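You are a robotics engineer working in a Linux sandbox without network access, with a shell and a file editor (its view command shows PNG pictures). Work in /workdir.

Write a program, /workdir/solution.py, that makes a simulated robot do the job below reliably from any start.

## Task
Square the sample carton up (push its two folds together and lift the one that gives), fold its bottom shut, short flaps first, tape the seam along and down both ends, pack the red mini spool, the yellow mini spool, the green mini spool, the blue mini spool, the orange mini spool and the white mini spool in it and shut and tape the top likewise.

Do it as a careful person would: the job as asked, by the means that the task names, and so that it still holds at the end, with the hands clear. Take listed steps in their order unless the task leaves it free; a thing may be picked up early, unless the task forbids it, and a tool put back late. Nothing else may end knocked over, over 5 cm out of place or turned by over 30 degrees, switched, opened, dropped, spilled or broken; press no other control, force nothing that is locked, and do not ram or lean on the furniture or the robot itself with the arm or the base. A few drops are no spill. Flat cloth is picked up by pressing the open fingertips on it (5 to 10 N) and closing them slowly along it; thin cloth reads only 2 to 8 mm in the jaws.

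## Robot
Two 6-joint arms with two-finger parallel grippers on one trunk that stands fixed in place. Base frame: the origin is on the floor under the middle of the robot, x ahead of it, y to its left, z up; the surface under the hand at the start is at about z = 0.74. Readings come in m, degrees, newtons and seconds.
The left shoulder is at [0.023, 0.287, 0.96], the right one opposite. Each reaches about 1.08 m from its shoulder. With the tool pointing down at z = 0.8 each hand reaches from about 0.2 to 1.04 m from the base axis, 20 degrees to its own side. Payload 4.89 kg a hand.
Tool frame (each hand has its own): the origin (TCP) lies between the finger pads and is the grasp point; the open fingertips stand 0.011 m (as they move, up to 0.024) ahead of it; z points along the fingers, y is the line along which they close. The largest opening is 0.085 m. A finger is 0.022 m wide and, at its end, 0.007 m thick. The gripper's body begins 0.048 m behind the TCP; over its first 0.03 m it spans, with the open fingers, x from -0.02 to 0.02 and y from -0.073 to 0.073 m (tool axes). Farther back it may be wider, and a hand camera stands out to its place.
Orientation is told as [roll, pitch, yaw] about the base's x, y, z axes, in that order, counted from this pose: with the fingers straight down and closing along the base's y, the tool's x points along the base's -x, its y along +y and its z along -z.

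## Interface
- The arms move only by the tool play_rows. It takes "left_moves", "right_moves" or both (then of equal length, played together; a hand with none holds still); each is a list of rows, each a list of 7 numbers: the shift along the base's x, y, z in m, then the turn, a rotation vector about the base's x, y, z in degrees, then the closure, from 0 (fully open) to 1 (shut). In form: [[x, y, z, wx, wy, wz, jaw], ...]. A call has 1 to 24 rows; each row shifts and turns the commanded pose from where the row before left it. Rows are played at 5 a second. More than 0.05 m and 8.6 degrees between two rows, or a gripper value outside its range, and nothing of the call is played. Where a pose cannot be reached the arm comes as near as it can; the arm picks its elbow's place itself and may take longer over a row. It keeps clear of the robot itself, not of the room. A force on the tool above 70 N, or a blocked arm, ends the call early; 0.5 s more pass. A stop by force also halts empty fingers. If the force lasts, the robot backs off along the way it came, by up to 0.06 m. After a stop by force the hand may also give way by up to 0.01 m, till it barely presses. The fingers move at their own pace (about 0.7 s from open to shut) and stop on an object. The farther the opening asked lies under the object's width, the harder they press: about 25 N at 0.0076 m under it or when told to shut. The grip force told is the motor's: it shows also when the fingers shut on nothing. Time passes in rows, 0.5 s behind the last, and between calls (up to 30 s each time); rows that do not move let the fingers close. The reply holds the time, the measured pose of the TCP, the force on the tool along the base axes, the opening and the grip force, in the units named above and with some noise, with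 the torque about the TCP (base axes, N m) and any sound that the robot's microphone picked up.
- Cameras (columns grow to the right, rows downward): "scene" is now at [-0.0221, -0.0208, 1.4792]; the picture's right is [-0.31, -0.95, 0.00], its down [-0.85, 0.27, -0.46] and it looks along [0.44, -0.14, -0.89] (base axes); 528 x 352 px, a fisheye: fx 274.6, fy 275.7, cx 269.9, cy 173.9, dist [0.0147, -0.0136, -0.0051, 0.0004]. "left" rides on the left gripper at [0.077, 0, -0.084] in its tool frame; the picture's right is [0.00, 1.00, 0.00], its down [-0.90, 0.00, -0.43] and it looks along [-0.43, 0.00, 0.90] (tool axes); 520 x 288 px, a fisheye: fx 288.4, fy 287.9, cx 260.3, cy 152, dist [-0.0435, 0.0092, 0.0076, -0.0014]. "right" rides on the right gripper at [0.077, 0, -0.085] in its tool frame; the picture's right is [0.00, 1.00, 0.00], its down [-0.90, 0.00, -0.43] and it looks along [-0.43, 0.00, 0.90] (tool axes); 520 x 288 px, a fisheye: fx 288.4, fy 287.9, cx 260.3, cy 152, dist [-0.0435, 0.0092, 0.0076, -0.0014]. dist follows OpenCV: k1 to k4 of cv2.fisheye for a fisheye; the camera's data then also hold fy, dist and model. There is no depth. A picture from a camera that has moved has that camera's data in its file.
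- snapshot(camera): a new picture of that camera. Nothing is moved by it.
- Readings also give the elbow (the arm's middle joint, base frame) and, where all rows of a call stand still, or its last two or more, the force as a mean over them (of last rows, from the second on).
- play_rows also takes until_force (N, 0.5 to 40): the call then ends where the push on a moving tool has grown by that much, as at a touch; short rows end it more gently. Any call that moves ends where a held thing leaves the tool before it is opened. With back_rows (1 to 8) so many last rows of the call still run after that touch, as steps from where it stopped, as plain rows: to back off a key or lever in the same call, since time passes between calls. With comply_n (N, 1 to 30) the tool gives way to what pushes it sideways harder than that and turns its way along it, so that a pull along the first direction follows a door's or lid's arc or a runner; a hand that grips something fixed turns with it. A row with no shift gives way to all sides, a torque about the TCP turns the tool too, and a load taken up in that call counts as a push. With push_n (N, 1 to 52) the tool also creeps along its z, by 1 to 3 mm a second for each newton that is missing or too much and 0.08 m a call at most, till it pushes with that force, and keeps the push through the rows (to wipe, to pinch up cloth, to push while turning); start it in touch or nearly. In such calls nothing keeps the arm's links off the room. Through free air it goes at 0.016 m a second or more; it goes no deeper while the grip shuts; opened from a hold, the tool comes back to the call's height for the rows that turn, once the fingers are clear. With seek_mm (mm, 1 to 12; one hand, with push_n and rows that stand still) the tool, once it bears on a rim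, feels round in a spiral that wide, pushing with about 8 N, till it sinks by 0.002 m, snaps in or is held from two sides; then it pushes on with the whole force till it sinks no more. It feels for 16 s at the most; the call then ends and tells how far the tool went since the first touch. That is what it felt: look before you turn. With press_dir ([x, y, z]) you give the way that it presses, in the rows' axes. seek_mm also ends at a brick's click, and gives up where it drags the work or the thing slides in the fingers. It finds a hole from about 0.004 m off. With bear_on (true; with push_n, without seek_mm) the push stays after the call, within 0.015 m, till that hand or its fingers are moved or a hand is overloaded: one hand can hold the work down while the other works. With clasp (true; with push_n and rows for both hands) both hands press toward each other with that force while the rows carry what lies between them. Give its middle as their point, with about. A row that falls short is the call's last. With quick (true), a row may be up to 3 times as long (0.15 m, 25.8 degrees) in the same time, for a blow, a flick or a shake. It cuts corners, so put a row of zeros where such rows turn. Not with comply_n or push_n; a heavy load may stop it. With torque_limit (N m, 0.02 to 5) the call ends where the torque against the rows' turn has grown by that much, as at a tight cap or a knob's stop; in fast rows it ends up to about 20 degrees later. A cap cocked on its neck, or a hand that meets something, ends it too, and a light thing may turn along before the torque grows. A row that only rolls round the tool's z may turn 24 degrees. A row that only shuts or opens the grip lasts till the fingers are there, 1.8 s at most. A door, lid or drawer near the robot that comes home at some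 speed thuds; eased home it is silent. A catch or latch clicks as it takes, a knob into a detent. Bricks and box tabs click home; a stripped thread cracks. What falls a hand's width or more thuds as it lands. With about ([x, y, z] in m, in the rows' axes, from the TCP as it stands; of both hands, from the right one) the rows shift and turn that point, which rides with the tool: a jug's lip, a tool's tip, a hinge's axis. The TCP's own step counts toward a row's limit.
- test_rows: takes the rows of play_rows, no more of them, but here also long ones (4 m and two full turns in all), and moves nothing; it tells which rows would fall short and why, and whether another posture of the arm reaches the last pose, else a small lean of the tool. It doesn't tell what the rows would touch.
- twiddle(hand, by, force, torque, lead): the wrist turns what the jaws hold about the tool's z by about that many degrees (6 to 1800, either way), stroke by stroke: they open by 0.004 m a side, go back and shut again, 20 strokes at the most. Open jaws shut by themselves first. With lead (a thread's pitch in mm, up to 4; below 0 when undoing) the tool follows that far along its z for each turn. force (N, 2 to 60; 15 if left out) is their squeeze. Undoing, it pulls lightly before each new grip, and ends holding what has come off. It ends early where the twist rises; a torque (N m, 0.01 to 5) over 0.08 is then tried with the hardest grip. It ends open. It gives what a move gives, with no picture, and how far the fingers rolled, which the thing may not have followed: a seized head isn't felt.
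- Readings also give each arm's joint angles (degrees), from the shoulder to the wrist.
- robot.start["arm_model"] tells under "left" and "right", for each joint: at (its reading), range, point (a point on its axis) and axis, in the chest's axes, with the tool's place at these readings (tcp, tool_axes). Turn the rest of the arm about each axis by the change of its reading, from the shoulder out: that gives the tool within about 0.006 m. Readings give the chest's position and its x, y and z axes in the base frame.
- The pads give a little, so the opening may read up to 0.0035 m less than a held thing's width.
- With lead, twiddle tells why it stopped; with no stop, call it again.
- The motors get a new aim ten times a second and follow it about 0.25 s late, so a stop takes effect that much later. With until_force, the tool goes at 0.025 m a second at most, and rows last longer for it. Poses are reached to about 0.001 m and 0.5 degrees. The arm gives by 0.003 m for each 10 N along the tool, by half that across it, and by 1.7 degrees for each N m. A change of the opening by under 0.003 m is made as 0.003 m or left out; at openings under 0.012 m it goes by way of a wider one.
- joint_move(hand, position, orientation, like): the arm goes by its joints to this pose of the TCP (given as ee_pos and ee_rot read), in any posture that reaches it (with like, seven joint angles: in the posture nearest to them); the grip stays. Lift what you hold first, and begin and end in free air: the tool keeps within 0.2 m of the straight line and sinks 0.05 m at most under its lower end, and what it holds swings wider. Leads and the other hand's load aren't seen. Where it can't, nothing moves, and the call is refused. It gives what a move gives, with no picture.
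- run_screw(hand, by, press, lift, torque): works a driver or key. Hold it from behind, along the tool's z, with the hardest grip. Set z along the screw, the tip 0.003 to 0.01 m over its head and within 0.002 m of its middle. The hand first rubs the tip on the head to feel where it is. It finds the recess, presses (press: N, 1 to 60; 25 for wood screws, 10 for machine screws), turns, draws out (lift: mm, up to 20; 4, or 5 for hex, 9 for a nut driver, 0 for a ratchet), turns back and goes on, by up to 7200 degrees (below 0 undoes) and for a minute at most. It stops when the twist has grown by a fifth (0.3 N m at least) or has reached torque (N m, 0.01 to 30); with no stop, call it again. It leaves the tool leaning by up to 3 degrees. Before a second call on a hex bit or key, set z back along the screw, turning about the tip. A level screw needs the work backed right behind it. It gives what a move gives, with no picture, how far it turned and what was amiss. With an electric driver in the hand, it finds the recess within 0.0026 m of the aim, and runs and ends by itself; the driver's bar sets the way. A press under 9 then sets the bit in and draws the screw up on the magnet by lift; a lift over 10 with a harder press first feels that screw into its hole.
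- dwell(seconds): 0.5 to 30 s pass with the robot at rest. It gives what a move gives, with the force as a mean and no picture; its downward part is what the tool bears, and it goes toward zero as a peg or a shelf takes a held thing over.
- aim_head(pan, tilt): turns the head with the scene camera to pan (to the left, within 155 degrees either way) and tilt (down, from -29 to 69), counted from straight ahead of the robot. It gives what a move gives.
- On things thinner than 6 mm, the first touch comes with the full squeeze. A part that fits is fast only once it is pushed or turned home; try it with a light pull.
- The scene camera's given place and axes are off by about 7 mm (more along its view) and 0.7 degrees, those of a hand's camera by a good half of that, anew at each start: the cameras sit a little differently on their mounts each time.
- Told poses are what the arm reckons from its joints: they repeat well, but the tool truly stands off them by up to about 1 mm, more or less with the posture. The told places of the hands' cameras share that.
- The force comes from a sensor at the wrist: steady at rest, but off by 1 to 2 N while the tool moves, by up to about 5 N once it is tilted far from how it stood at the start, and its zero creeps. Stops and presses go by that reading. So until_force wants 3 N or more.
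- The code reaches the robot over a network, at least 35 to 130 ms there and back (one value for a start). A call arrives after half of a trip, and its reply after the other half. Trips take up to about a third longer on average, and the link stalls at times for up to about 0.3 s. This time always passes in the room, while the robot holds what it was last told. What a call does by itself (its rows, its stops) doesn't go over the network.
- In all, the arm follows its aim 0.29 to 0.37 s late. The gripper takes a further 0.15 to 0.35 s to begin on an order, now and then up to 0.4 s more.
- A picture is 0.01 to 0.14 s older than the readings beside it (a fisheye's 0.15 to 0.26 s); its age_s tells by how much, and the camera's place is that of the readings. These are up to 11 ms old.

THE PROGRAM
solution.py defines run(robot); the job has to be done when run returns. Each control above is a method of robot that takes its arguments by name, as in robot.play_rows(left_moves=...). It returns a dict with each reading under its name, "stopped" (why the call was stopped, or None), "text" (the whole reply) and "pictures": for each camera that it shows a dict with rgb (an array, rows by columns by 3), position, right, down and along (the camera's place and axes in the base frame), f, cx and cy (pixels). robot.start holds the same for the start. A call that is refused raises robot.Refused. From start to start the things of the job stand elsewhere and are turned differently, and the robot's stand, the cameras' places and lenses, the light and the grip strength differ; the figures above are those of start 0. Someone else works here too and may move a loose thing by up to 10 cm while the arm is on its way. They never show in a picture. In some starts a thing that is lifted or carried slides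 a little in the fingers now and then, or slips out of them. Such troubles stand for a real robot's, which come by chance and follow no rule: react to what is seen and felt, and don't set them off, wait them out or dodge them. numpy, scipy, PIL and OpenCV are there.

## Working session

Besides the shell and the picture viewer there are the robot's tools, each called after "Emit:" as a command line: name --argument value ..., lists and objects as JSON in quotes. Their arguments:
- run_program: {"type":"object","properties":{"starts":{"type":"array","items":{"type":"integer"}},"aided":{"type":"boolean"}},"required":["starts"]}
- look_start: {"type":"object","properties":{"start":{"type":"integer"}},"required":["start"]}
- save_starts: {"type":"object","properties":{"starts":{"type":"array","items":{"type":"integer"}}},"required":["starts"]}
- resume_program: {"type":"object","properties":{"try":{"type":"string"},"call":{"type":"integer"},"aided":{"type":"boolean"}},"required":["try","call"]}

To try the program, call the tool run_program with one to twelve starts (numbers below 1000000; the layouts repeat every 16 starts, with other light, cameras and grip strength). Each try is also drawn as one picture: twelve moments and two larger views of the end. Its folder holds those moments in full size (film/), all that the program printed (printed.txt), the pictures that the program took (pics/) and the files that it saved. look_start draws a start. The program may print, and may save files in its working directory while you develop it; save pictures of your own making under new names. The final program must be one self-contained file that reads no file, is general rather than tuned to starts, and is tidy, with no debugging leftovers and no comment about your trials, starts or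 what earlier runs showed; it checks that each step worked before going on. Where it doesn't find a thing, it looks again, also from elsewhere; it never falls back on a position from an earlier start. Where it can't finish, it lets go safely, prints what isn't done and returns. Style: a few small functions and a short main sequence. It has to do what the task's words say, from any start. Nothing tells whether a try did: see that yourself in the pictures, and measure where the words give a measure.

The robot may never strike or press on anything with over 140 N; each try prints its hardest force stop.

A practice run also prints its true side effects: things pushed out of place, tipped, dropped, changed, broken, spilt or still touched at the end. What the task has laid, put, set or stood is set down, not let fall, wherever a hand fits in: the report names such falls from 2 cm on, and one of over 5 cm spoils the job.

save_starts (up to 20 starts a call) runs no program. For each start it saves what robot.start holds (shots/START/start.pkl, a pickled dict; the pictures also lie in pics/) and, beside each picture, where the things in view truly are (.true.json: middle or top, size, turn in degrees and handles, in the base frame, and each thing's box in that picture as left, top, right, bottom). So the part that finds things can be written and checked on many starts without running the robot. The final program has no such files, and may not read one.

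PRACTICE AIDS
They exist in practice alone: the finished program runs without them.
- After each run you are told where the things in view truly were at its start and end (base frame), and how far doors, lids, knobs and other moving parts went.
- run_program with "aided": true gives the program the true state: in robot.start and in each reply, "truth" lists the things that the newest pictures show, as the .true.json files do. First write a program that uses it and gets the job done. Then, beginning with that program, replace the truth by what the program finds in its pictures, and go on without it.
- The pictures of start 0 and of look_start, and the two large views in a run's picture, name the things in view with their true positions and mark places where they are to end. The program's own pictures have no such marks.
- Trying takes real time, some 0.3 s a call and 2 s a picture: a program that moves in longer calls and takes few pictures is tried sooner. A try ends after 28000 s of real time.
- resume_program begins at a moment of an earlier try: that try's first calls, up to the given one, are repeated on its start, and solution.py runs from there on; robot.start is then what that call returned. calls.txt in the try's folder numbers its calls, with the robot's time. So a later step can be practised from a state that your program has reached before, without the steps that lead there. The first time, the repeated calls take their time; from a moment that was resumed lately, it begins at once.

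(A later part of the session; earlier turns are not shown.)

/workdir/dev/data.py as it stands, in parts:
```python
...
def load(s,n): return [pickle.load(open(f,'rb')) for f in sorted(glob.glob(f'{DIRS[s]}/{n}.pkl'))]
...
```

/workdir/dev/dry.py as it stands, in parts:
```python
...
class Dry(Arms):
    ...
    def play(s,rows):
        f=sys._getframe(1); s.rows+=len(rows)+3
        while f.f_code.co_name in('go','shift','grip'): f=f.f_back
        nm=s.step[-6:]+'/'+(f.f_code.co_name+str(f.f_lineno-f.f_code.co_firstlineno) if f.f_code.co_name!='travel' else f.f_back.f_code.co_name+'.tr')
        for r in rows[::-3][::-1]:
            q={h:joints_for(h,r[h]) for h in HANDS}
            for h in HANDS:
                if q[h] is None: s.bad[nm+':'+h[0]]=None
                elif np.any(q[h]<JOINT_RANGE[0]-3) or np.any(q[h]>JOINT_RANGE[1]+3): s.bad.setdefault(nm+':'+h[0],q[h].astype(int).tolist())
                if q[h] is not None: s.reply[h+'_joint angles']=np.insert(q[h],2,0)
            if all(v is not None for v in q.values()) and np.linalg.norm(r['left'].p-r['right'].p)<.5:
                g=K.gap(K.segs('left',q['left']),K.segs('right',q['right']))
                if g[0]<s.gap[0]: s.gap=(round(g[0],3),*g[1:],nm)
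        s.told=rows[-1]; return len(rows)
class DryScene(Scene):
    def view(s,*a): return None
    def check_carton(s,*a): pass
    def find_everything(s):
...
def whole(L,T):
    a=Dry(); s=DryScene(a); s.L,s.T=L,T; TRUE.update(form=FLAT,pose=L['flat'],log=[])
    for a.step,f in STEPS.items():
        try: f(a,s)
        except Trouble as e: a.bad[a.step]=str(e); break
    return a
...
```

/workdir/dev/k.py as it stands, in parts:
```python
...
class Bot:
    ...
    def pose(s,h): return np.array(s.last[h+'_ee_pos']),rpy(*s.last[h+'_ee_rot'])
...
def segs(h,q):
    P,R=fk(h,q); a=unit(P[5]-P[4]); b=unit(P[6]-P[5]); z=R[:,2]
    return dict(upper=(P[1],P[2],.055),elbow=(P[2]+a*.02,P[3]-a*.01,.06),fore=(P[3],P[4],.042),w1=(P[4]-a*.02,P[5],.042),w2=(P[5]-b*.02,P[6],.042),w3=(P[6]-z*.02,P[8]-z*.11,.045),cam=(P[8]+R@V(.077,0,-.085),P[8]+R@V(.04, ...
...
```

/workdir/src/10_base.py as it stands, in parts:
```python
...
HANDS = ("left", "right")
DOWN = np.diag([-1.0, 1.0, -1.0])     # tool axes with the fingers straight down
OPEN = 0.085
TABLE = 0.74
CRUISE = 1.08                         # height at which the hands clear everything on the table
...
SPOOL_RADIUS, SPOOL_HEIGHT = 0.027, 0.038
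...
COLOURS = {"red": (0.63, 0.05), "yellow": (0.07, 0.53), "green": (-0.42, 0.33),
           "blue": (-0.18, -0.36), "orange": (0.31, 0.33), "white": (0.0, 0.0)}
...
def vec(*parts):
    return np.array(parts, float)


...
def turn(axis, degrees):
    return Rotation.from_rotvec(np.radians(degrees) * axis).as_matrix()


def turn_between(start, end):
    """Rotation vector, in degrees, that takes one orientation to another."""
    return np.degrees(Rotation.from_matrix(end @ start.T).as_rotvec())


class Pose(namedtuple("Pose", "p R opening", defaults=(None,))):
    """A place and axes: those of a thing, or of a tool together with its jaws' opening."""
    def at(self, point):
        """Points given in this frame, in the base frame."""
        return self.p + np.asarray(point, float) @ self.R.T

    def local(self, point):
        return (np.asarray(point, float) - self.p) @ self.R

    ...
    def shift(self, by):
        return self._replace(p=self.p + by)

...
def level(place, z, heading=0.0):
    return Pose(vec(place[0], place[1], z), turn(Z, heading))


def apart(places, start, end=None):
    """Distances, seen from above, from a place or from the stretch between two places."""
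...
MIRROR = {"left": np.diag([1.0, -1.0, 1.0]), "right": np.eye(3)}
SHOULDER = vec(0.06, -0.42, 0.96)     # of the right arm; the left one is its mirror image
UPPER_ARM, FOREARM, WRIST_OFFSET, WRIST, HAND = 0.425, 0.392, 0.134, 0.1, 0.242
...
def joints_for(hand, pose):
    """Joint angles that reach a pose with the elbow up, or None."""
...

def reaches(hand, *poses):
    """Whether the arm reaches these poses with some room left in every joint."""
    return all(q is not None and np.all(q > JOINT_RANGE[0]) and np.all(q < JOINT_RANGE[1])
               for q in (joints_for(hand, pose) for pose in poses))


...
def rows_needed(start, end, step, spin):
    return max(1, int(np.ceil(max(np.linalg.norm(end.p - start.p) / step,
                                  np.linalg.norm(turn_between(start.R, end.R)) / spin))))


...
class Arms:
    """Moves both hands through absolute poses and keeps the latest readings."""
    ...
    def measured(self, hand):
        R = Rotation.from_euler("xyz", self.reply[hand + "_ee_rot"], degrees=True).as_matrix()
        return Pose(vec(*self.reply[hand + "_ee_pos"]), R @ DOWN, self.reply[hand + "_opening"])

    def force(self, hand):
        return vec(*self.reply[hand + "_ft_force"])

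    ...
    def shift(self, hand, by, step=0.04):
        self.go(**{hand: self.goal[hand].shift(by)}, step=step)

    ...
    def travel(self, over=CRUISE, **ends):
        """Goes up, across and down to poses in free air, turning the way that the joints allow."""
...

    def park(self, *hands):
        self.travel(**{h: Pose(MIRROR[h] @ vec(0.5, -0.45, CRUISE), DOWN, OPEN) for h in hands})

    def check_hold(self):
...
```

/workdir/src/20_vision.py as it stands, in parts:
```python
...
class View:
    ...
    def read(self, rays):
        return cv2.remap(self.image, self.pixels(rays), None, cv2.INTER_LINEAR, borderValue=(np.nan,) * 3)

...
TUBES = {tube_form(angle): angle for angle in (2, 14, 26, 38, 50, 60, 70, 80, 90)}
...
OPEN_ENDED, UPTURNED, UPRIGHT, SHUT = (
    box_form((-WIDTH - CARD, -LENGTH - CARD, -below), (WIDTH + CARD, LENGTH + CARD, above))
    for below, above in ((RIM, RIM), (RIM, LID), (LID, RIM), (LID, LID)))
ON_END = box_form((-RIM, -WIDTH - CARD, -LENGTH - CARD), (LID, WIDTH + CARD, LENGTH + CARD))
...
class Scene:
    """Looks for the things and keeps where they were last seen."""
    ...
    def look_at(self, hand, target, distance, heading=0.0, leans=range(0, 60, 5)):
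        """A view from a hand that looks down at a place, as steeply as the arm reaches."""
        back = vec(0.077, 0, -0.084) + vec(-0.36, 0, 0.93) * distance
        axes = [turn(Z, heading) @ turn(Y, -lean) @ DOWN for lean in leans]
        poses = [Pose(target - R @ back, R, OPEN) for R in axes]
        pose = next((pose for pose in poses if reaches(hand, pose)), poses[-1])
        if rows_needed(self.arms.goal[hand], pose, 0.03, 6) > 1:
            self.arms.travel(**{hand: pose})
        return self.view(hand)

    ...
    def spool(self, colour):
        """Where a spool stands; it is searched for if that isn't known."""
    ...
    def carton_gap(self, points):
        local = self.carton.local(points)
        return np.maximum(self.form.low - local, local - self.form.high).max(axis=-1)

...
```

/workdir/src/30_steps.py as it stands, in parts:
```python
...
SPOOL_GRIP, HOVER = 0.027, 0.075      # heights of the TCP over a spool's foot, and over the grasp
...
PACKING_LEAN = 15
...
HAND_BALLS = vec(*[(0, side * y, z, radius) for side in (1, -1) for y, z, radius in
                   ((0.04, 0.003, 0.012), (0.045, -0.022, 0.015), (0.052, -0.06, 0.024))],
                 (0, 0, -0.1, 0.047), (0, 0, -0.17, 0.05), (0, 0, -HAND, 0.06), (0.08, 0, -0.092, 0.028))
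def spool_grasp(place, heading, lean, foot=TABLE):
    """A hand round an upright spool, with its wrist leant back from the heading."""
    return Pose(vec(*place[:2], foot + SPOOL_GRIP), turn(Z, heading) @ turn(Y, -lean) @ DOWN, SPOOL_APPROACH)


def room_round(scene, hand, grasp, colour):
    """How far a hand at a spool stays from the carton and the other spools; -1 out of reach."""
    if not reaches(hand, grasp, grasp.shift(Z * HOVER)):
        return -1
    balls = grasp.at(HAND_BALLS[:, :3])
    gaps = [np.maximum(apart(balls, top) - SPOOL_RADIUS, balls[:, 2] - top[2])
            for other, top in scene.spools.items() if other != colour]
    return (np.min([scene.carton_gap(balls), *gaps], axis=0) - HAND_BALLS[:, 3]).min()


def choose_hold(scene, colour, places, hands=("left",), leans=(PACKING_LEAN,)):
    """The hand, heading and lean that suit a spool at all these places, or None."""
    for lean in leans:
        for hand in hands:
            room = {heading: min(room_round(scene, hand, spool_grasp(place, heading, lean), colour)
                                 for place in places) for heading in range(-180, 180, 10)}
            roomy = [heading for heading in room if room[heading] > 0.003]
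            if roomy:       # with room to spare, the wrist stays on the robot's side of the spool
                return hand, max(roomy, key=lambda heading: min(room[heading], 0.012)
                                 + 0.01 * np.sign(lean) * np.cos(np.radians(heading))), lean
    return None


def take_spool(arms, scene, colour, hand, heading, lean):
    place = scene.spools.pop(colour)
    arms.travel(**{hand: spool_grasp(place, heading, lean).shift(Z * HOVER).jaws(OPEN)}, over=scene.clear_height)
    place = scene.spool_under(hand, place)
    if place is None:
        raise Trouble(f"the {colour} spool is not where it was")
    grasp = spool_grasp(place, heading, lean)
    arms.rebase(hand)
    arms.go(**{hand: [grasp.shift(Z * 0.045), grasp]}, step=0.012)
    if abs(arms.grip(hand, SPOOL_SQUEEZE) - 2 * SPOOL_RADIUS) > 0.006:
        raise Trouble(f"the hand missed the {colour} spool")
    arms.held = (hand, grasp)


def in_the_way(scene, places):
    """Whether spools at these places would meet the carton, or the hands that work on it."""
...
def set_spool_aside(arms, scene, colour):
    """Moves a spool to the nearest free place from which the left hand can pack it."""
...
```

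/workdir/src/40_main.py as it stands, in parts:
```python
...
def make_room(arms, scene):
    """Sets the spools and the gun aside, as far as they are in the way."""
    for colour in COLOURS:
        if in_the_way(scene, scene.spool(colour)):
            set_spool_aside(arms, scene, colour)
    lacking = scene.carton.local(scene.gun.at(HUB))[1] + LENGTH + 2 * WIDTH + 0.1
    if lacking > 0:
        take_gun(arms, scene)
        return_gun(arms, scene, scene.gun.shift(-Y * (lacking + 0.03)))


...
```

```bash
cd /workdir && python3 - <<'EOF'
s=open('/workdir/src/30_steps.py').read()
a=s.index('def room_round('); b=s.index('def take_spool(')
s=s[:a]+'''def room_round(scene, hand, grasp, colour):
    """How far a hand at a spool stays from all else; -1 where the arm doesn't reach."""
    if not reaches(hand, grasp, grasp.shift(Z * HOVER)):
        return -1
    balls = np.vstack([grasp.at(HAND_BALLS[:, :3]), forearm_end(hand, grasp)])
    spools = [np.maximum(apart(balls, top) - SPOOL_RADIUS, balls[:, 2] - top[2])
              for other, top in scene.spools.items() if other != colour]
    _, beside, above = scene.table.local(balls).T
    furniture = np.maximum(0.012 - beside, above - 0.14)       # it may stand higher than the table
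    gaps = np.min([scene.carton_gap(balls), furniture, *spools], axis=0)
    return (gaps - np.append(HAND_BALLS[:, 3], 0.055)).min()


def choose_hold(scene, colour, places, hands=("left",), leans=(PACKING_LEAN,)):
    """The hand, heading and lean that suit a spool at all these places, or None."""
    for lean in leans:
        for hand in hands:
            room = {heading: min(room_round(scene, hand, spool_grasp(place, heading, lean), colour)
                                 for place in places) for heading in range(-180, 180, 10)}
            roomy = [heading for heading in room if room[heading] > 0.003]
            if roomy:       # with room to spare, the wrist stays on the robot's side of the spool
                return hand, max(roomy, key=lambda heading: min(room[heading], 0.012)
                                 + 0.01 * np.sign(lean) * np.cos(np.radians(heading))), lean
    return None


'''+s[b:]
open('/workdir/src/30_steps.py','w').write(s)
s=open('/workdir/src/10_base.py').read()
s=s.replace('''def reaches(hand''','''def forearm_end(hand, pose):
    q = joints_for(hand, pose)
    arm = (turn(Y, q[1]) * UPPER_ARM + turn(Y, q[1] + q[2]) * FOREARM) @ Z
    return MIRROR[hand] @ (SHOULDER + turn(Z, q[0]) @ arm)


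def reaches(hand''')
open('/workdir/src/10_base.py','w').write(s)
s=open('/workdir/src/40_main.py').read()
s=s.replace('''    for colour in COLOURS:
        if in_the_way(scene, scene.spool(colour)):
            set_spool_aside(arms, scene, colour)
''','''    for colour in COLOURS:
        place = scene.spool(colour)
        if in_the_way(scene, place) or not choose_hold(scene, colour, [place], leans=(PACKING_LEAN, 25)):
            set_spool_aside(arms, scene, colour)
''')
open('/workdir/src/40_main.py','w').write(s)
s=open('/workdir/dev/dry.py').read()
s=s.replace('''            if all(v is not None''','''            for h in HANDS:
              if q[h] is not None and s.step:
                for part,(A,B,rad) in K.segs(h,q[h]).items():
                    P=np.linspace(A,B,10); t=s.T.local(P)
                    g={'trolley':np.hypot(apart(t,vec(.04,.08,0),vec(.37,.02,0)),np.maximum(0,t[:,2]-.12))}
                    if part[0] in'wfe' and part[:2]!='fi': g['table']=np.maximum(t[:,2],-t[:,0])
                    if s.L['leaflet']:
                        l=level(s.L['leaflet']['centre'],TABLE,s.L['leaflet']['yaw']).local(P); g['leaflet']=np.max([np.abs(l[:,0])-.21,l[:,2]-.265,(np.abs(l[:,1])-.096+l[:,2]*.36)*.94],0)
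                    for k,v in g.items():
                        if v.min()-rad<.015: s.bad[f'{nm}:{h[0]}:{k}']=min((round(float(v.min()-rad),3),part),s.bad.get(f'{nm}:{h[0]}:{k}',(1,)))
            if all(v is not None''')
s=s.replace("s.L,s.T=L,T;","s.L,s.T=a.L,a.T=L,T;")
open('/workdir/dev/dry.py','w').write(s)
EOF
time python3 dev/dry.py
```

```text
0 699 ml-30 ml0 ml0 ml-50 mr-140/-45 G G pl0 pl-10 pl0/25 pl0 pl0 pl0 pl0 G {'ton up/lead1:l': [30, 86, 13, 129, 95, -69]} (np.float64(-0.065), 'w3', 'w3', 'e room/set_down.tr')
1 634 ml-50 ml10 G G pl0 pl0 pl0 pl0 pl0 pl0 G {} 
2 646 ml10 ml-30 G G pl0 pl-40 pl0 pl0 pl0 pl0 G {} 
3 616 ml0 ml40 G pl0 pl0 pl0 pl0 pl0 pl0 G {} 
4 607 ml0 G pl0 pl0 pl0 pl0 pl0 pl0 G {} 
5 642 ml0 ml-30 G G pl0 pl0 pl-20 pl0 pl0 pl0 G {} 
6 612 ml0 ml0 G pl0 pl0 pl0 pl0 pl0 pl0 G {} 
7 642 mr-140/-45 ml-30 G pl0 pl0 pl20 pl-30/25 pl0 pl-10 pl0 G {} (np.float64(-0.082), 'w2', 'w3', 'e room/take_spool8')
8 597 G pl0 pl0 pl-20 pl0 pl-10 pl0 G {} 
9 619 ml-30 ml-30 G pl-30 pl0 pl0 pl0 pl-30 pl0 G {} 
10 619 ml-10 ml0 G pl0 pl0 pl0 pl0 pl0 pl0 G {} 
11 667 ml0 ml-40 ml0 ml0 G G pl0 pl-30 pl0 pl0 pl0 pl0 G {} 
12 663 ml0 ml30 ml0 G G pl0 pl0 pl0 pl0 pl0 pl0 G {} 
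13 637 ml0 G G pl30 pl0 pl0 pl0 pl0 pl0 G {} 
14 629 ml-50 ml-60 G pl0 pl0 pl0 pl0 pl0 pl10/25 pl0 G {} 
15 637 ml0 ml0 G G pl0 pl0 pl0 pl0 pl0 pl0 G {} 
real	0m52.806s
user	0m51.784s
sys	0m0.181s
```

```bash
cd /workdir && python3 - <<'EOF'
s=open('/workdir/src/10_base.py').read()
s=s.replace('''        self.travel(**{h: Pose(MIRROR[h] @ vec(0.5, -0.45, CRUISE), DOWN, OPEN) for h in hands})
''','''        self.stay_near(**{h: Pose(MIRROR[h] @ vec(0.5, -0.45, CRUISE), DOWN, OPEN) for h in hands})
''').replace('''    def park(self''','''    def stay_near(self, **ends):
        """Travels with those hands that aren't about there already."""
        ends = {h: end for h, end in ends.items() if rows_needed(self.goal[h], end, 0.03, 6) > 1}
        if ends:
            self.travel(**ends)

    def park(self''')
open('/workdir/src/10_base.py','w').write(s)
s=open('/workdir/src/20_vision.py').read()
s=s.replace('''        pose = next((pose for pose in poses if reaches(hand, pose)), poses[-1])
        if rows_needed(self.arms.goal[hand], pose, 0.03, 6) > 1:
            self.arms.travel(**{hand: pose})
''','''        self.arms.stay_near(**{hand: next((pose for pose in poses if reaches(hand, pose)), poses[-1])})
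''')
open('/workdir/src/20_vision.py','w').write(s)
s=open('/workdir/src/30_steps.py').read()
s=s.replace('''    place = scene.spools.pop(colour)
''','''    place = scene.spools.pop(colour)
    arms.park(*set(HANDS) - {hand})
''')
open('/workdir/src/30_steps.py','w').write(s)
EOF
cat > dev/stub.py <<'EOF'

# ======== dev only
import pickle, glob, sys
np.set_printoptions(precision=4, suppress=True, linewidth=200)
_log = open('log.txt', 'w')
def log(*a): print(*a, file=_log, flush=True)
def _short(n): return ''.join(w[0] if w not in('back','bottom') else {'back':'K','bottom':'b'}[w] for w in n.replace('sample carton ','').split())
def tr(t):
    o=[]; T={x['name']:x for x in t or []}
    for x in sorted(t or [],key=lambda x:x['name'][::-1]):
        if 'now' in x:
            if _short(x['name']) not in('Kw','rw') and abs(x['now'])>1.5: o.append(f"{_short(x['name'])}={x['now']:.0f}")
        elif x['name'] in('sample carton','red tape gun'): o.append(f"{x['name'][-3:]}{x.get('handles',[x['centre']])[0] if 'gun' in x['name'] else x['centre']} y{x['yaw']:.0f} t{x['tilt']}")
        elif x['name']=='mini spool' and x['tilt']>5: o.append(f"SPOOL{x['centre']} t{x['tilt']}")
    if 'sample carton' in T and 'sample carton back wall' in T: o.append(f"mid{(vec(*T['sample carton']['centre'])+T['sample carton back wall']['centre'])/2}")
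    return ' '.join(o)
_go, _play, _fit = Arms.go, Arms.play, fit
HIST = {}; COUNT = [0]; CUR = {}; FITS = []
FORMS = [*TUBES, OPEN_ENDED, UPTURNED, UPRIGHT, SHUT, ON_END]
def _plain(v): return ('P', *v) if isinstance(v, Pose) else ('F', FORMS.index(v)) if isinstance(v, Form) else {k: _plain(x) for k, x in v.items()} if isinstance(v, dict) else [_plain(x) for x in v] if isinstance(v, (list, tuple)) else v
def _rich(v): return (Pose(*v[1:]) if v[0] == 'P' else FORMS[v[1]]) if isinstance(v, tuple) else {k: _rich(x) for k, x in v.items()} if isinstance(v, dict) else [_rich(x) for x in v] if isinstance(v, list) else v
def _save(s):
    HIST[s.reply['clock']] = _plain([{k: v for k, v in vars(o).items() if k not in ('arms', 'robot', 'reply')} for o in (s, CUR['scene'])]); pickle.dump(HIST, open('state.pk', 'wb'))
def go(s, left=None, right=None, **k):
    n = len(s.sounds); f = sys._getframe(1); via = ''
    while f.f_code.co_name in ('go', 'shift', 'grip', 'travel', 'press', 'park', 'stay_near', 'release'): via = f.f_code.co_name; f = f.f_back
    try: _go(s, left, right, **k)
    finally:
        o = f"{s.reply['clock']:.1f} {f.f_code.co_name[:9]}.{via[:2]}"
        for h, p in zip(HANDS, (left, right)):
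            if p is not None: m = s.measured(h); o += f" {h[0]}{np.round(m.p*1000).astype(int)} e{np.round((m.p-s.goal[h].p)*1000).astype(int)} F{np.round(s.force(h)).astype(int)} o{m.opening*1000:.0f}"
        log(re.sub(r'\[ +', '[', re.sub(' +', ' ', o)), s.sounds[n:]); _save(s)
def play(s, rows):
    try: return _play(s, rows)
    finally:
        if s.reply['stopped']: log('  ! stopped', s.reply['clock'], s.reply['stopped'])
        if 'thud' in s.reply['text']: log('  ! thud', s.reply['clock'])
def picture(s, camera, name=None):
    r = s.robot.snapshot(camera=camera); p = r['pictures'][camera]; s.truth = r.get('truth'); COUNT[0] += 1; f = sys._getframe(1)
    while f.f_code.co_name in ('view', 'look_at'): f = f.f_back
    name = CUR['pic'] = name or f"p{COUNT[0]:03d}_{f.f_code.co_name}"
    log('  #', name, tr(s.truth)); pickle.dump({'pic': p, 'truth': s.truth, 'camera': camera, 'err': CUR['scene'].camera_errors.get(camera), 'reply': {k: v for k, v in s.reply.items() if k != 'pictures'}}, open(name + '.pkl', 'wb')); return p
def fit(views, outline, pose, *a, **k):
    p, sc = _fit(views, outline, pose, *a, **k); nm = next((TUBES.get(f, 'box') for f in FORMS if f.outline is outline), '')
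    FITS.append((CUR['pic'], outline, tuple(p), sc)); pickle.dump(FITS, open('fits.pk', 'wb'))
    log(f'    fit {nm} {p.p} h{p.heading:.1f} d{np.round(pose.local(p.p)*1000).astype(int)}{turn_between(np.eye(3), pose.R.T @ p.R).round(1)} s{sc:.2f}'); return p, sc
Arms.go, Arms.picture, Arms.play = go, picture, play
def resumed(robot, src=''):
    a = Arms(robot); s = CUR['scene'] = Scene(a)
    if a.reply['clock'] > 0:
        for f in sorted(glob.glob(f'/workdir/runs/{src}*/state.pk'))[::-1]:
            try: d = pickle.load(open(f, 'rb'))
            except Exception: continue
            k = min(d, key=lambda k: abs(k - a.reply['clock'])); A, S = _rich(d[k])
            if abs(k - a.reply['clock']) < .11 and np.linalg.norm(A['told']['right'].p - a.told['right'].p) < .03:
                vars(a).update(A); vars(s).update(S); log('state from', f); break
    return a, s
def _logged(name, step):
    def f(a, s):
        CUR['scene'] = s; _save(a); log('##', name, a.reply['clock'])
        try: return step(a, s)
        except Exception as e: log('  !!', a.reply['clock'], repr(e)); raise
    return f
for _n in STEPS: STEPS[_n] = _logged(_n, STEPS[_n])
def inspect(a, s):
    a.park('right')
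    for hand, hd in (('left', -20), ('right', 135)):
        try: s.look_at(hand, s.carton.at((0, .05 if hand == 'left' else -.05, .03)), .33, hd, range(35, 0, -5)); a.park(hand)
        except Trouble as e: log('inspect', e)
_run = run
def run(robot):
    import traceback
    try: test(robot)
    except Exception: log(traceback.format_exc()); print('EXC')
EOF
cat > dev/t5.py <<'EOF'
def test(robot):
    a, s = resumed(robot)
    for name, step in STEPS.items():
        step(a, s)
        if 'tape' in name: inspect(a, s)
EOF
dev/build t5
```

```text
(no output)
```

Emit:
run_program --starts '[8,0,1,2]' --aided true

```text
start 8: the program ran to its end; ended at 78 s after 26 calls; force stops 0; side effects: none; picture: runs/041_start8/film.png
truly, at the start (base frame, m): sample carton middle [0.725, -0.215, 0.742], turned -90.0 degrees; mini spool middle [0.602, 0.102, 0.759], turned 5.0 degrees; sample carton inside top [0.68, -0.215, 0.828], turned -90.0 degrees; mini spool middle [0.677, 0.169, 0.759], turned 82.0 degrees; mini spool middle [0.834, 0.042, 0.759], turned -109.0 degrees; mini spool middle [0.819, 0.137, 0.759], turned 52.0 degrees; mini spool middle [0.919, -0.021, 0.759], turned -143.0 degrees; mini spool middle [0.903, 0.124, 0.759], turned -7.0 degrees; sample carton left bottom flap middle [0.635, -0.18, 0.749], turned to 0.0 degrees (shut 90.0, open 0.0); sample carton front bottom flap middle [0.631, -0.215, 0.742], turned to 0.0 degrees (shut 90.0, open 0.0); sample carton left wall middle [0.725, -0.18, 0.749], turned to 2.0 degrees (shut 90.0, open 0.0); sample carton back bottom flap middle [0.631, -0.385, 0.752], turned to 0.0 degrees (shut 90.0, open 0.0); sample carton back wall middle [0.725, -0.385, 0.752], turned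 to 178.0 degrees (shut 90.0, open 0.0); sample carton left top flap middle [0.815, -0.18, 0.749], turned to 0.0 degrees (shut 90.0, open 0.0); sample carton front top flap middle [0.819, -0.215, 0.742], turned to 0.0 degrees (shut 90.0, open 0.0); sample carton back top flap middle [0.819, -0.385, 0.752], turned to 0.0 degrees (shut 90.0, open 0.0)
truly, at the end (base frame, m): sample carton middle [0.729, -0.174, 0.742], turned -91.0 degrees; mini spool middle [0.602, 0.102, 0.759], turned 5.0 degrees; sample carton inside top [0.684, -0.173, 0.828], turned -91.0 degrees; mini spool middle [0.677, 0.169, 0.759], turned 82.0 degrees; mini spool middle [0.834, 0.042, 0.759], turned -109.0 degrees; mini spool middle [0.819, 0.137, 0.759], turned 52.0 degrees; mini spool middle [0.919, -0.021, 0.759], turned -143.0 degrees; mini spool middle [0.903, 0.124, 0.759], turned -7.0 degrees; sample carton left bottom flap middle [0.639, -0.137, 0.749], turned to 0.0 degrees (shut 90.0, open 0.0); sample carton front bottom flap middle [0.635, -0.172, 0.742], turned to 0.0 degrees (shut 90.0, open 0.0); sample carton back bottom flap middle [0.632, -0.342, 0.751], turned to 0.1 degrees (shut 90.0, open 0.0); sample carton left wall middle [0.729, -0.138, 0.749], turned to 2.0 degrees (shut 90.0, open 0.0); sample carton back wall middle [0.726, -0.343, 0.752], turned to 178.0 degrees (shut 90.0, open 0.0)
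truly, parts that move: sample carton left bottom flap turns from 90 (shut) to 0 (open) degrees: 0 at the start, 0 to 0 on the way, 0 at the end; sample carton front bottom flap turns from 90 (shut) to 0 (open) degrees: 0 at the start, 0 to 0 on the way, 0 at the end; sample carton left wall turns from 90 (shut) to 0 (open) degrees: 2 at the start, 2 to 2 on the way, 2 at the end; sample carton back bottom flap turns from 90 (shut) to 0 (open) degrees: 0 at the start, 0 to 0.1 on the way, 0.1 at the end; sample carton back wall turns from 90 (shut) to 0 (open) degrees: 178 at the start, 178 to 178 on the way, 178 at the end; sample carton left top flap turns from 90 (shut) to 0 (open) degrees: 0 at the start, 0 to 0 on the way, 0 at the end; sample carton front top flap turns from 90 (shut) to 0 (open) degrees: 0 at the start, 0 to 0 on the way, 0 at the end; sample carton back top flap turns from 90 (shut) to 0 (open) degrees: 0 at the start, 0 to 0.1 on the way, 0.1 at the end
EXC

start 0: the program ran to its end; ended at 232 s after 95 calls; force stops 0; side effects: none; picture: runs/041_start0/film.png
truly, at the start (base frame, m): mini spool middle [0.769, -0.093, 0.759], turned -125.0 degrees; sample carton inside top [0.819, -0.304, 0.828], turned -100.0 degrees; mini spool middle [0.676, 0.07, 0.759], turned 151.0 degrees; mini spool middle [1.0, 0.088, 0.759], turned -178.0 degrees; mini spool middle [0.793, 0.063, 0.759], turned 104.0 degrees; mini spool middle [0.881, -0.009, 0.759], turned 104.0 degrees; mini spool middle [1.02, -0.011, 0.759], turned 110.0 degrees; sample carton back bottom flap middle [0.74, -0.462, 0.752], turned to 0.0 degrees (shut 90.0, open 0.0); sample carton right bottom flap middle [0.738, -0.497, 0.745], turned to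 -0.0 degrees (shut 90.0, open 0.0); sample carton front bottom flap middle [0.771, -0.295, 0.742], turned to 0.0 degrees (shut 90.0, open 0.0); sample carton left bottom flap middle [0.781, -0.261, 0.749], turned to 0.0 degrees (shut 90.0, open 0.0); sample carton back wall middle [0.832, -0.479, 0.752], turned to 178.0 degrees (shut 90.0, open 0.0); sample carton left wall middle [0.87, -0.277, 0.749], turned to 2.0 degrees (shut 90.0, open 0.0)
truly, at the end (base frame, m): sample carton middle [0.655, -0.148, 0.742], turned -58.0 degrees; mini spool middle [0.879, 0.076, 0.759], turned -125.0 degrees; sample carton inside top [0.617, -0.172, 0.828], turned -58.0 degrees; mini spool middle [0.679, 0.097, 0.759], turned 151.0 degrees; mini spool middle [1.0, 0.088, 0.759], turned -178.0 degrees; mini spool middle [0.799, 0.097, 0.759], turned 104.0 degrees; mini spool middle [0.918, 0.006, 0.759], turned 104.0 degrees; mini spool middle [0.928, 0.136, 0.759], turned 110.0 degrees; sample carton back bottom flap middle [0.66, -0.333, 0.804], turned to 0.4 degrees (shut 90.0, open 0.0); sample carton left bottom flap middle [0.557, -0.161, 0.775], turned to 0.5 degrees (shut 90.0, open 0.0); sample carton back wall middle [0.739, -0.283, 0.805], turned to 159.7 degrees (shut 90.0, open 0.0); sample carton front bottom flap middle [0.575, -0.198, 0.742], turned to 0.2 degrees (shut 90.0, open 0.0); sample carton left wall middle [0.633, -0.114, 0.775], turned to 20.3 degrees (shut 90.0, open 0.0); sample carton right bottom flap middle [0.685, -0.366, 0.771], turned to -0.3 degrees (shut 90.0, open 0.0); sample carton back top flap middle [0.819, -0.234, 0.805], turned to -0.6 degrees (shut 90.0, open 0.0); sample carton left top flap middle [0.709, -0.066, 0.776], turned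 to -0.8 degrees (shut 90.0, open 0.0)
truly, parts that move: sample carton back bottom flap turns from 90 (shut) to 0 (open) degrees: 0 at the start, 0 to 0.4 on the way, 0.4 at the end; sample carton right bottom flap turns from 90 (shut) to 0 (open) degrees: -0 at the start, -0.3 to 0.4 on the way, -0.3 at the end; sample carton front bottom flap turns from 90 (shut) to 0 (open) degrees: 0 at the start, -2.6 to 0.2 on the way, 0.2 at the end; sample carton left bottom flap turns from 90 (shut) to 0 (open) degrees: 0 at the start, 0 to 2.8 on the way, 0.5 at the end; sample carton back wall turns from 90 (shut) to 0 (open) degrees: 178 at the start, 49.3 to 178 on the way, 159.7 at the end; sample carton left wall turns from 90 (shut) to 0 (open) degrees: 2 at the start, 2 to 130.7 on the way, 20.3 at the end; sample carton back top flap turns from 90 (shut) to 0 (open) degrees: 0 at the start, -0.6 to 0.1 on the way, -0.6 at the end; sample carton left top flap turns from 90 (shut) to 0 (open) degrees: 0 at the start, -10.1 to 0 on the way, -0.8 at the end
EXC

start 1: the program ran to its end; ended at 778 s after 295 calls; force stops 0; side effects: none; picture: runs/041_start1/film.png
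truly, at the start (base frame, m): sample carton middle [0.771, -0.141, 0.742], turned -80.0 degrees; mini spool middle [0.918, 0.221, 0.759], turned 174.0 degrees; sample carton inside top [0.727, -0.149, 0.828], turned -80.0 degrees; mini spool middle [0.921, 0.087, 0.759], turned -79.0 degrees; mini spool middle [0.827, 0.043, 0.759], turned -96.0 degrees; mini spool middle [0.832, 0.123, 0.759], turned 74.0 degrees; mini spool middle [0.712, 0.044, 0.759], turned 175.0 degrees; mini spool middle [0.801, 0.268, 0.759], turned -12.0 degrees; sample carton left bottom flap middle [0.677, -0.122, 0.749], turned to 0.0 degrees (shut 90.0, open 0.0); sample carton front bottom flap middle [0.679, -0.157, 0.742], turned to 0.0 degrees (shut 90.0, open 0.0); sample carton back bottom flap middle [0.708, -0.324, 0.752], turned to 0.0 degrees (shut 90.0, open 0.0); sample carton left wall middle [0.765, -0.106, 0.749], turned to 2.0 degrees (shut 90.0, open 0.0); sample carton back wall middle [0.801, -0.308, 0.752], turned to 178.0 degrees (shut 90.0, open 0.0); sample carton left top flap middle [0.854, -0.091, 0.749], turned to 0.0 degrees (shut 90.0, open 0.0); sample carton front top flap middle [0.864, -0.125, 0.742], turned to 0.0 degrees (shut 90.0, open 0.0)
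truly, at the end (base frame, m): sample carton middle [0.691, -0.177, 0.792], turned 145.0 degrees; sample carton front top flap middle [0.716, -0.141, 0.843], turned to 90.3 degrees (shut 90.0, open 0.0)
truly, parts that move: sample carton left bottom flap turns from 90 (shut) to 0 (open) degrees: 0 at the start, 0 to 91.2 on the way, 89.7 at the end; sample carton front bottom flap turns from 90 (shut) to 0 (open) degrees: 0 at the start, 0 to 90.3 on the way, 90 at the end; sample carton back bottom flap turns from 90 (shut) to 0 (open) degrees: 0 at the start, 0 to 90.3 on the way, 90 at the end; sample carton left wall turns from 90 (shut) to 0 (open) degrees: 2 at the start, 2 to 130.9 on the way, 91.5 at the end; sample carton back wall turns from 90 (shut) to 0 (open) degrees: 178 at the start, 49.1 to 178 on the way, 88.5 at the end; sample carton left top flap turns from 90 (shut) to 0 (open) degrees: 0 at the start, 0 to 90.3 on the way, 90 at the end; sample carton front top flap turns from 90 (shut) to 0 (open) degrees: 0 at the start, -0.1 to 90.3 on the way, 90.3 at the end; sample carton back top flap turns from 90 (shut) to 0 (open) degrees: 0 at the start, 0 to 90.3 on the way, 90.3 at the end

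start 2: the program ran to its end; ended at 159 s after 66 calls; force stops 0; side effects: sample carton back is still touched; sample carton left bottom is still touched; picture: runs/041_start2/film.png
truly, at the start (base frame, m): sample carton middle [0.85, -0.192, 0.742], turned -121.0 degrees; mini spool middle [0.749, 0.171, 0.759], turned 51.0 degrees; sample carton inside top [0.812, -0.169, 0.828], turned -121.0 degrees; mini spool middle [0.658, 0.078, 0.759], turned -39.0 degrees; mini spool middle [0.808, 0.039, 0.759], turned 98.0 degrees; mini spool middle [0.652, -0.129, 0.759], turned 18.0 degrees; mini spool middle [0.868, 0.192, 0.759], turned -71.0 degrees; mini spool middle [0.902, 0.069, 0.759], turned 91.0 degrees; sample carton back bottom flap middle [0.682, -0.29, 0.752], turned to 0.0 degrees (shut 90.0, open 0.0); sample carton right bottom flap middle [0.667, -0.322, 0.745], turned to -0.0 degrees (shut 90.0, open 0.0); sample carton front bottom flap middle [0.769, -0.144, 0.742], turned to 0.0 degrees (shut 90.0, open 0.0); sample carton back wall middle [0.763, -0.338, 0.752], turned to 178.0 degrees (shut 90.0, open 0.0); sample carton left bottom flap middle [0.791, -0.116, 0.749], turned to 0.0 degrees (shut 90.0, open 0.0); sample carton left wall middle [0.868, -0.162, 0.749], turned to 2.0 degrees (shut 90.0, open 0.0); sample carton back top flap middle [0.843, -0.386, 0.752], turned to 0.0 degrees (shut 90.0, open 0.0)
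truly, at the end (base frame, m): mini spool middle [0.749, 0.171, 0.759], turned 51.0 degrees; sample carton inside top [0.951, -0.083, 0.83], turned -136.0 degrees; mini spool middle [0.659, 0.094, 0.759], turned -39.0 degrees; mini spool middle [0.802, 0.031, 0.759], turned 79.0 degrees; mini spool middle [0.651, 0.174, 0.759], turned 18.0 degrees; mini spool middle [0.868, 0.192, 0.759], turned -71.0 degrees; mini spool middle [0.902, 0.069, 0.759], turned 91.0 degrees; sample carton front bottom flap middle [0.916, -0.048, 0.743], turned to -0.0 degrees (shut 90.0, open 0.0); sample carton left bottom flap middle [0.946, -0.025, 0.764], turned to 0.8 degrees (shut 90.0, open 0.0); sample carton right wall middle [0.835, -0.257, 0.764], turned to 12.1 degrees (shut 90.0, open 0.0); sample carton left wall middle [1.008, -0.09, 0.764], turned to 12.1 degrees (shut 90.0, open 0.0); sample carton back wall middle [0.862, -0.231, 0.785], turned to 167.9 degrees (shut 90.0, open 0.0); sample carton right top flap middle [0.897, -0.322, 0.764], turned to -0.0 degrees (shut 90.0, open 0.0); sample carton right bottom flap middle [0.772, -0.192, 0.764], turned to -0.0 degrees (shut 90.0, open 0.0); sample carton back bottom flap middle [0.797, -0.163, 0.785], turned to 0.1 degrees (shut 90.0, open 0.0); sample carton back top flap middle [0.927, -0.298, 0.785], turned to 0.1 degrees (shut 90.0, open 0.0)
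truly, parts that move: sample carton back bottom flap turns from 90 (shut) to 0 (open) degrees: 0 at the start, 0 to 0.1 on the way, 0.1 at the end; sample carton right bottom flap turns from 90 (shut) to 0 (open) degrees: -0 at the start, -0 to -0 on the way, -0 at the end; sample carton front bottom flap turns from 90 (shut) to 0 (open) degrees: 0 at the start, 0 to 0.2 on the way, -0 at the end; sample carton back wall turns from 90 (shut) to 0 (open) degrees: 178 at the start, 49.6 to 178 on the way, 167.9 at the end; sample carton left bottom flap turns from 90 (shut) to 0 (open) degrees: 0 at the start, 0 to 0.9 on the way, 0.8 at the end; sample carton left wall turns from 90 (shut) to 0 (open) degrees: 2 at the start, 2 to 130.4 on the way, 12.1 at the end; sample carton back top flap turns from 90 (shut) to 0 (open) degrees: 0 at the start, 0 to 0.1 on the way, 0.1 at the end; sample carton right wall turns from 90 (shut) to 0 (open) degrees: 2 at the start, 2 to 77.7 on the way, 12.1 at the end
EXC
```

```bash
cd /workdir
cat > dev/sec <<'EOF'
#!/bin/bash
# sec RUN_START 'from regex' 'to regex' [width]: log section; of consecutive fits only the best
python3 - "$@" <<'PY'
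import sys,re,glob
r,s=sys.argv[1].split('_'); L=open(f'/workdir/runs/{r}_start{s}/log.txt').read().split('\n'); on=False; o=[]
for l in L:
    if on and re.search(sys.argv[3],l): break
    on=on or re.search(sys.argv[2],l)
    if not on or l.startswith('  File') or (l.startswith('    ') and not l.startswith('    fit')): continue
    if l.startswith('    fit') and o and o[-1].startswith('    fit') and 'survey' not in ''.join(o[-6:]):
        if float(l.split(' s')[-1])>float(o[-1].split(' s')[-1]): o[-1]=l
    else: o.append(l)
for l in o: print(re.sub(' +',' ',l)[:int((sys.argv+[170])[4])])
PY
EOF
chmod +x dev/sec; for s in 8 0 1 2; do echo "== $s"; dev/sec 041_$s '## square' '## stand'; done
```

```text
== 8
## square the carton up 7.5
20.2 square_up.pa l[500 450 1081] e[0 1 1] F[0 -1 0] o85 
23.0 look_at.st r[632 -217 1171] e[-1 0 0] F[0 0 0] o85 
 # p007_find_carton lw=2 ton[0.725, -0.215, 0.742] y-90 t0
 fit 2 [ 0.724 -0.2166 0.74 ] h-1.4 d[3 0 0][ 0. 0. -0.5] s0.35
31.3 open_tube.tr l[721 -72 825] e[0 -1 -1] F[0 -2 -2] o0 r[717 -532 827] e[1 0 1] F[1 -1 0] o60 
33.3 open_tube. l[722 -71 766] e[0 0 0] F[-1 -2 -2] o0 r[716 -533 766] e[0 0 -1] F[0 -1 0] o60 
36.5 lead. l[722 -99 770] e[1 2 3] F[0 3 5] o0 r[717 -505 765] e[0 -3 1] F[0 -10 2] o61 
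38.8 lead. l[721 -100 770] e[0 1 3] F[0 4 5] o0 r[717 -504 776] e[0 -2 0] F[-1 -8 -1] o60 
43.2 lead. l[720 -88 770] e[-1 -3 4] F[-2 -4 3] o0 r[718 -494 850] e[0 0 1] F[0 -1 0] o60 
58.3 lead. l[718 -174 948] e[-1 0 -1] F[-1 -2 -4] o0 r[719 -400 915] e[-1 0 1] F[1 -4 0] o60 
65.9 lead. l[721 -62 771] e[-1 -1 3] F[-1 -5 3] o0 r[717 -455 908] e[-2 0 0] F[1 -3 0] o60 
71.3 square_up.pa l[499 450 1077] e[-1 1 -3] F[0 -1 0] o85 
77.9 look_at.st r[636 -217 1171] e[0 0 0] F[0 0 0] o85 
 # p008_find_carton lw=2 ton[0.729, -0.174, 0.742] y-91 t0 mid[ 0.7275 -0.2585 0.747 ]
 fit 2 [ 0.728 -0.1756 0.74 ] h-2.2 d[ 3 41 0][ 0. 0. -0.8] s0.35
 !! 77.9 Trouble('the carton is not square')
Traceback (most recent call last):
<run_path>.Trouble: the carton is not square


== 0
## square the carton up 118.4
128.3 look_at.st r[772 -310 1171] e[0 -1 0] F[0 0 0] o85 
 # p013_find_carton lw=2 ton[0.863, -0.312, 0.742] y-100 t0
 fit 2 [ 0.8593 -0.3089 0.74 ] h-10.8 d[-1 0 0][0. 0. 0.2] s0.36
136.8 open_tube.tr l[881 -165 826] e[1 0 0] F[0 -2 0] o0 r[801 -619 825] e[1 0 -1] F[-1 0 1] o60 
138.5 open_tube. l[880 -164 765] e[0 0 0] F[0 -2 0] o0 r[801 -619 766] e[0 0 0] F[0 0 1] o60 
141.7 lead. l[882 -177 766] e[7 17 0] F[6 34 1] o0 r[804 -604 766] e[-2 -15 2] F[-9 -37 2] o60 
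143.8 lead. l[882 -177 766] e[7 17 -1] F[6 35 1] o0 r[804 -603 779] e[-2 -14 2] F[-8 -36 2] o61 
148.2 lead. l[879 -177 765] e[1 2 -1] F[1 3 -1] o0 r[808 -583 850] e[0 -2 0] F[-1 -5 1] o60 
163.1 lead. l[861 -266 948] e[0 0 -1] F[2 0 -1] o0 r[825 -489 915] e[0 -1 0] F[-1 -2 0] o60 
170.6 lead. l[882 -156 767] e[-1 -1 -1] F[0 -2 0] o0 r[815 -544 908] e[0 0 0] F[0 0 1] o60 
177.7 square_up.pa l[501 451 1080] e[1 1 0] F[1 -1 0] o85 
183.0 look_at.st r[770 -309 1172] e[-1 0 0] F[0 0 0] o85 
 # p014_find_carton lw=78 ton[0.862, -0.317, 0.742] y-100 t0 mid[ 0.859 -0.334 0.827]
 fit 70 [ 0.8651 -0.2926 0.74 ] h-10.4 d[ 3 17 0][0. 0. 0.3] s0.37
== 1
## square the carton up 67.6
71.7 square_up.pa l[499 450 1080] e[-1 0 0] F[0 0 0] o85 
82.0 look_at.st r[680 -142 1172] e[-1 0 0] F[0 -1 0] o85 
 # p010_find_carton lw=2 ton[0.771, -0.141, 0.742] y-80 t0
 fit 2 [ 0.7718 -0.1447 0.74 ] h9.4 d[ 2 -3 0][ 0. 0. -0.6] s0.39
90.7 open_tube.tr l[743 -3 825] e[1 -1 -1] F[1 0 0] o0 r[823 -457 826] e[-1 -1 0] F[0 0 1] o60 
92.4 open_tube. l[742 -2 766] e[0 0 1] F[1 0 0] o0 r[824 -456 766] e[0 0 0] F[0 0 1] o60 
95.5 lead. l[747 -17 766] e[0 15 0] F[-8 43 5] o0 r[822 -444 768] e[4 -17 4] F[6 -42 1] o60 
97.6 lead. l[747 -16 766] e[0 15 -1] F[-7 43 5] o0 r[822 -442 782] e[4 -16 5] F[6 -41 4] o61 
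102.0 lead. l[744 -14 766] e[0 2 -1] F[1 4 0] o0 r[818 -420 850] e[1 -2 1] F[1 -4 1] o60 
117.0 lead. l[758 -104 948] e[-1 0 0] F[2 0 0] o0 r[802 -325 915] e[0 0 0] F[0 0 1] o60 
124.4 lead. l[739 7 767] e[-1 -1 0] F[1 0 0] o0 r[811 -379 908] e[0 1 0] F[0 2 2] o60 
129.5 square_up.pa l[500 450 1081] e[0 -1 1] F[0 0 0] o85 
136.2 look_at.st r[683 -146 1171] e[-1 -1 0] F[1 -1 1] o85 
 # p011_find_carton lw=79 ton[0.773, -0.153, 0.742] y-81 t0 mid[ 0.7755 -0.1695 0.827 ]
 fit 80 [ 0.7753 -0.1548 0.74 ] h8.8 d[ 2 -11 0][ 0. 0. -0.6] s0.47
== 2
## square the carton up 80.5
84.4 square_up.pa l[499 450 1080] e[-1 0 0] F[0 0 0] o85 
94.8 look_at.st r[760 -196 1172] e[-2 -2 0] F[0 0 0] o85 
 # p011_find_carton lw=2
 fit 2 [ 0.8504 -0.1939 0.74 ] h-30.4 d[0 0 0][0. 0. 0.8] s0.42
102.7 open_tube.tr l[920 -66 826] e[1 0 1] F[1 0 0] o0 r[691 -466 826] e[1 0 0] F[0 0 0] o60 
104.6 open_tube. l[919 -66 765] e[0 0 -1] F[1 0 0] o0 r[690 -467 766] e[0 -1 0] F[1 0 0] o60 
107.7 lead. l[914 -75 768] e[10 16 2] F[20 32 1] o0 r[700 -453 765] e[-6 -12 1] F[-18 -34 3] o61 
109.8 lead. l[914 -74 767] e[10 17 0] F[20 33 -2] o0 r[701 -451 777] e[-5 -12 0] F[-20 -34 2] o61 
114.0 lead. l[913 -75 765] e[1 2 -1] F[3 4 -2] o0 r[710 -434 850] e[-1 -1 1] F[-2 -4 0] o60 
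128.7 lead. l[867 -153 947] e[0 1 -1] F[0 1 0] o0 r[757 -351 915] e[-1 0 1] F[0 -1 0] o60 
136.0 lead. l[924 -55 767] e[0 1 -1] F[1 0 0] o0 r[729 -400 908] e[0 0 0] F[1 1 -1] o60 
142.5 square_up.pa l[501 449 1080] e[1 -1 0] F[0 0 -1] o85 
147.0 look_at.st r[761 -194 1171] e[-1 0 0] F[1 0 0] o85 
 # p012_find_carton lw=78
 fit 70 [ 0.8582 -0.1797 0.74 ] h-30.8 d[ 0 16 0][ 0. 0. -0.3] s0.48
```

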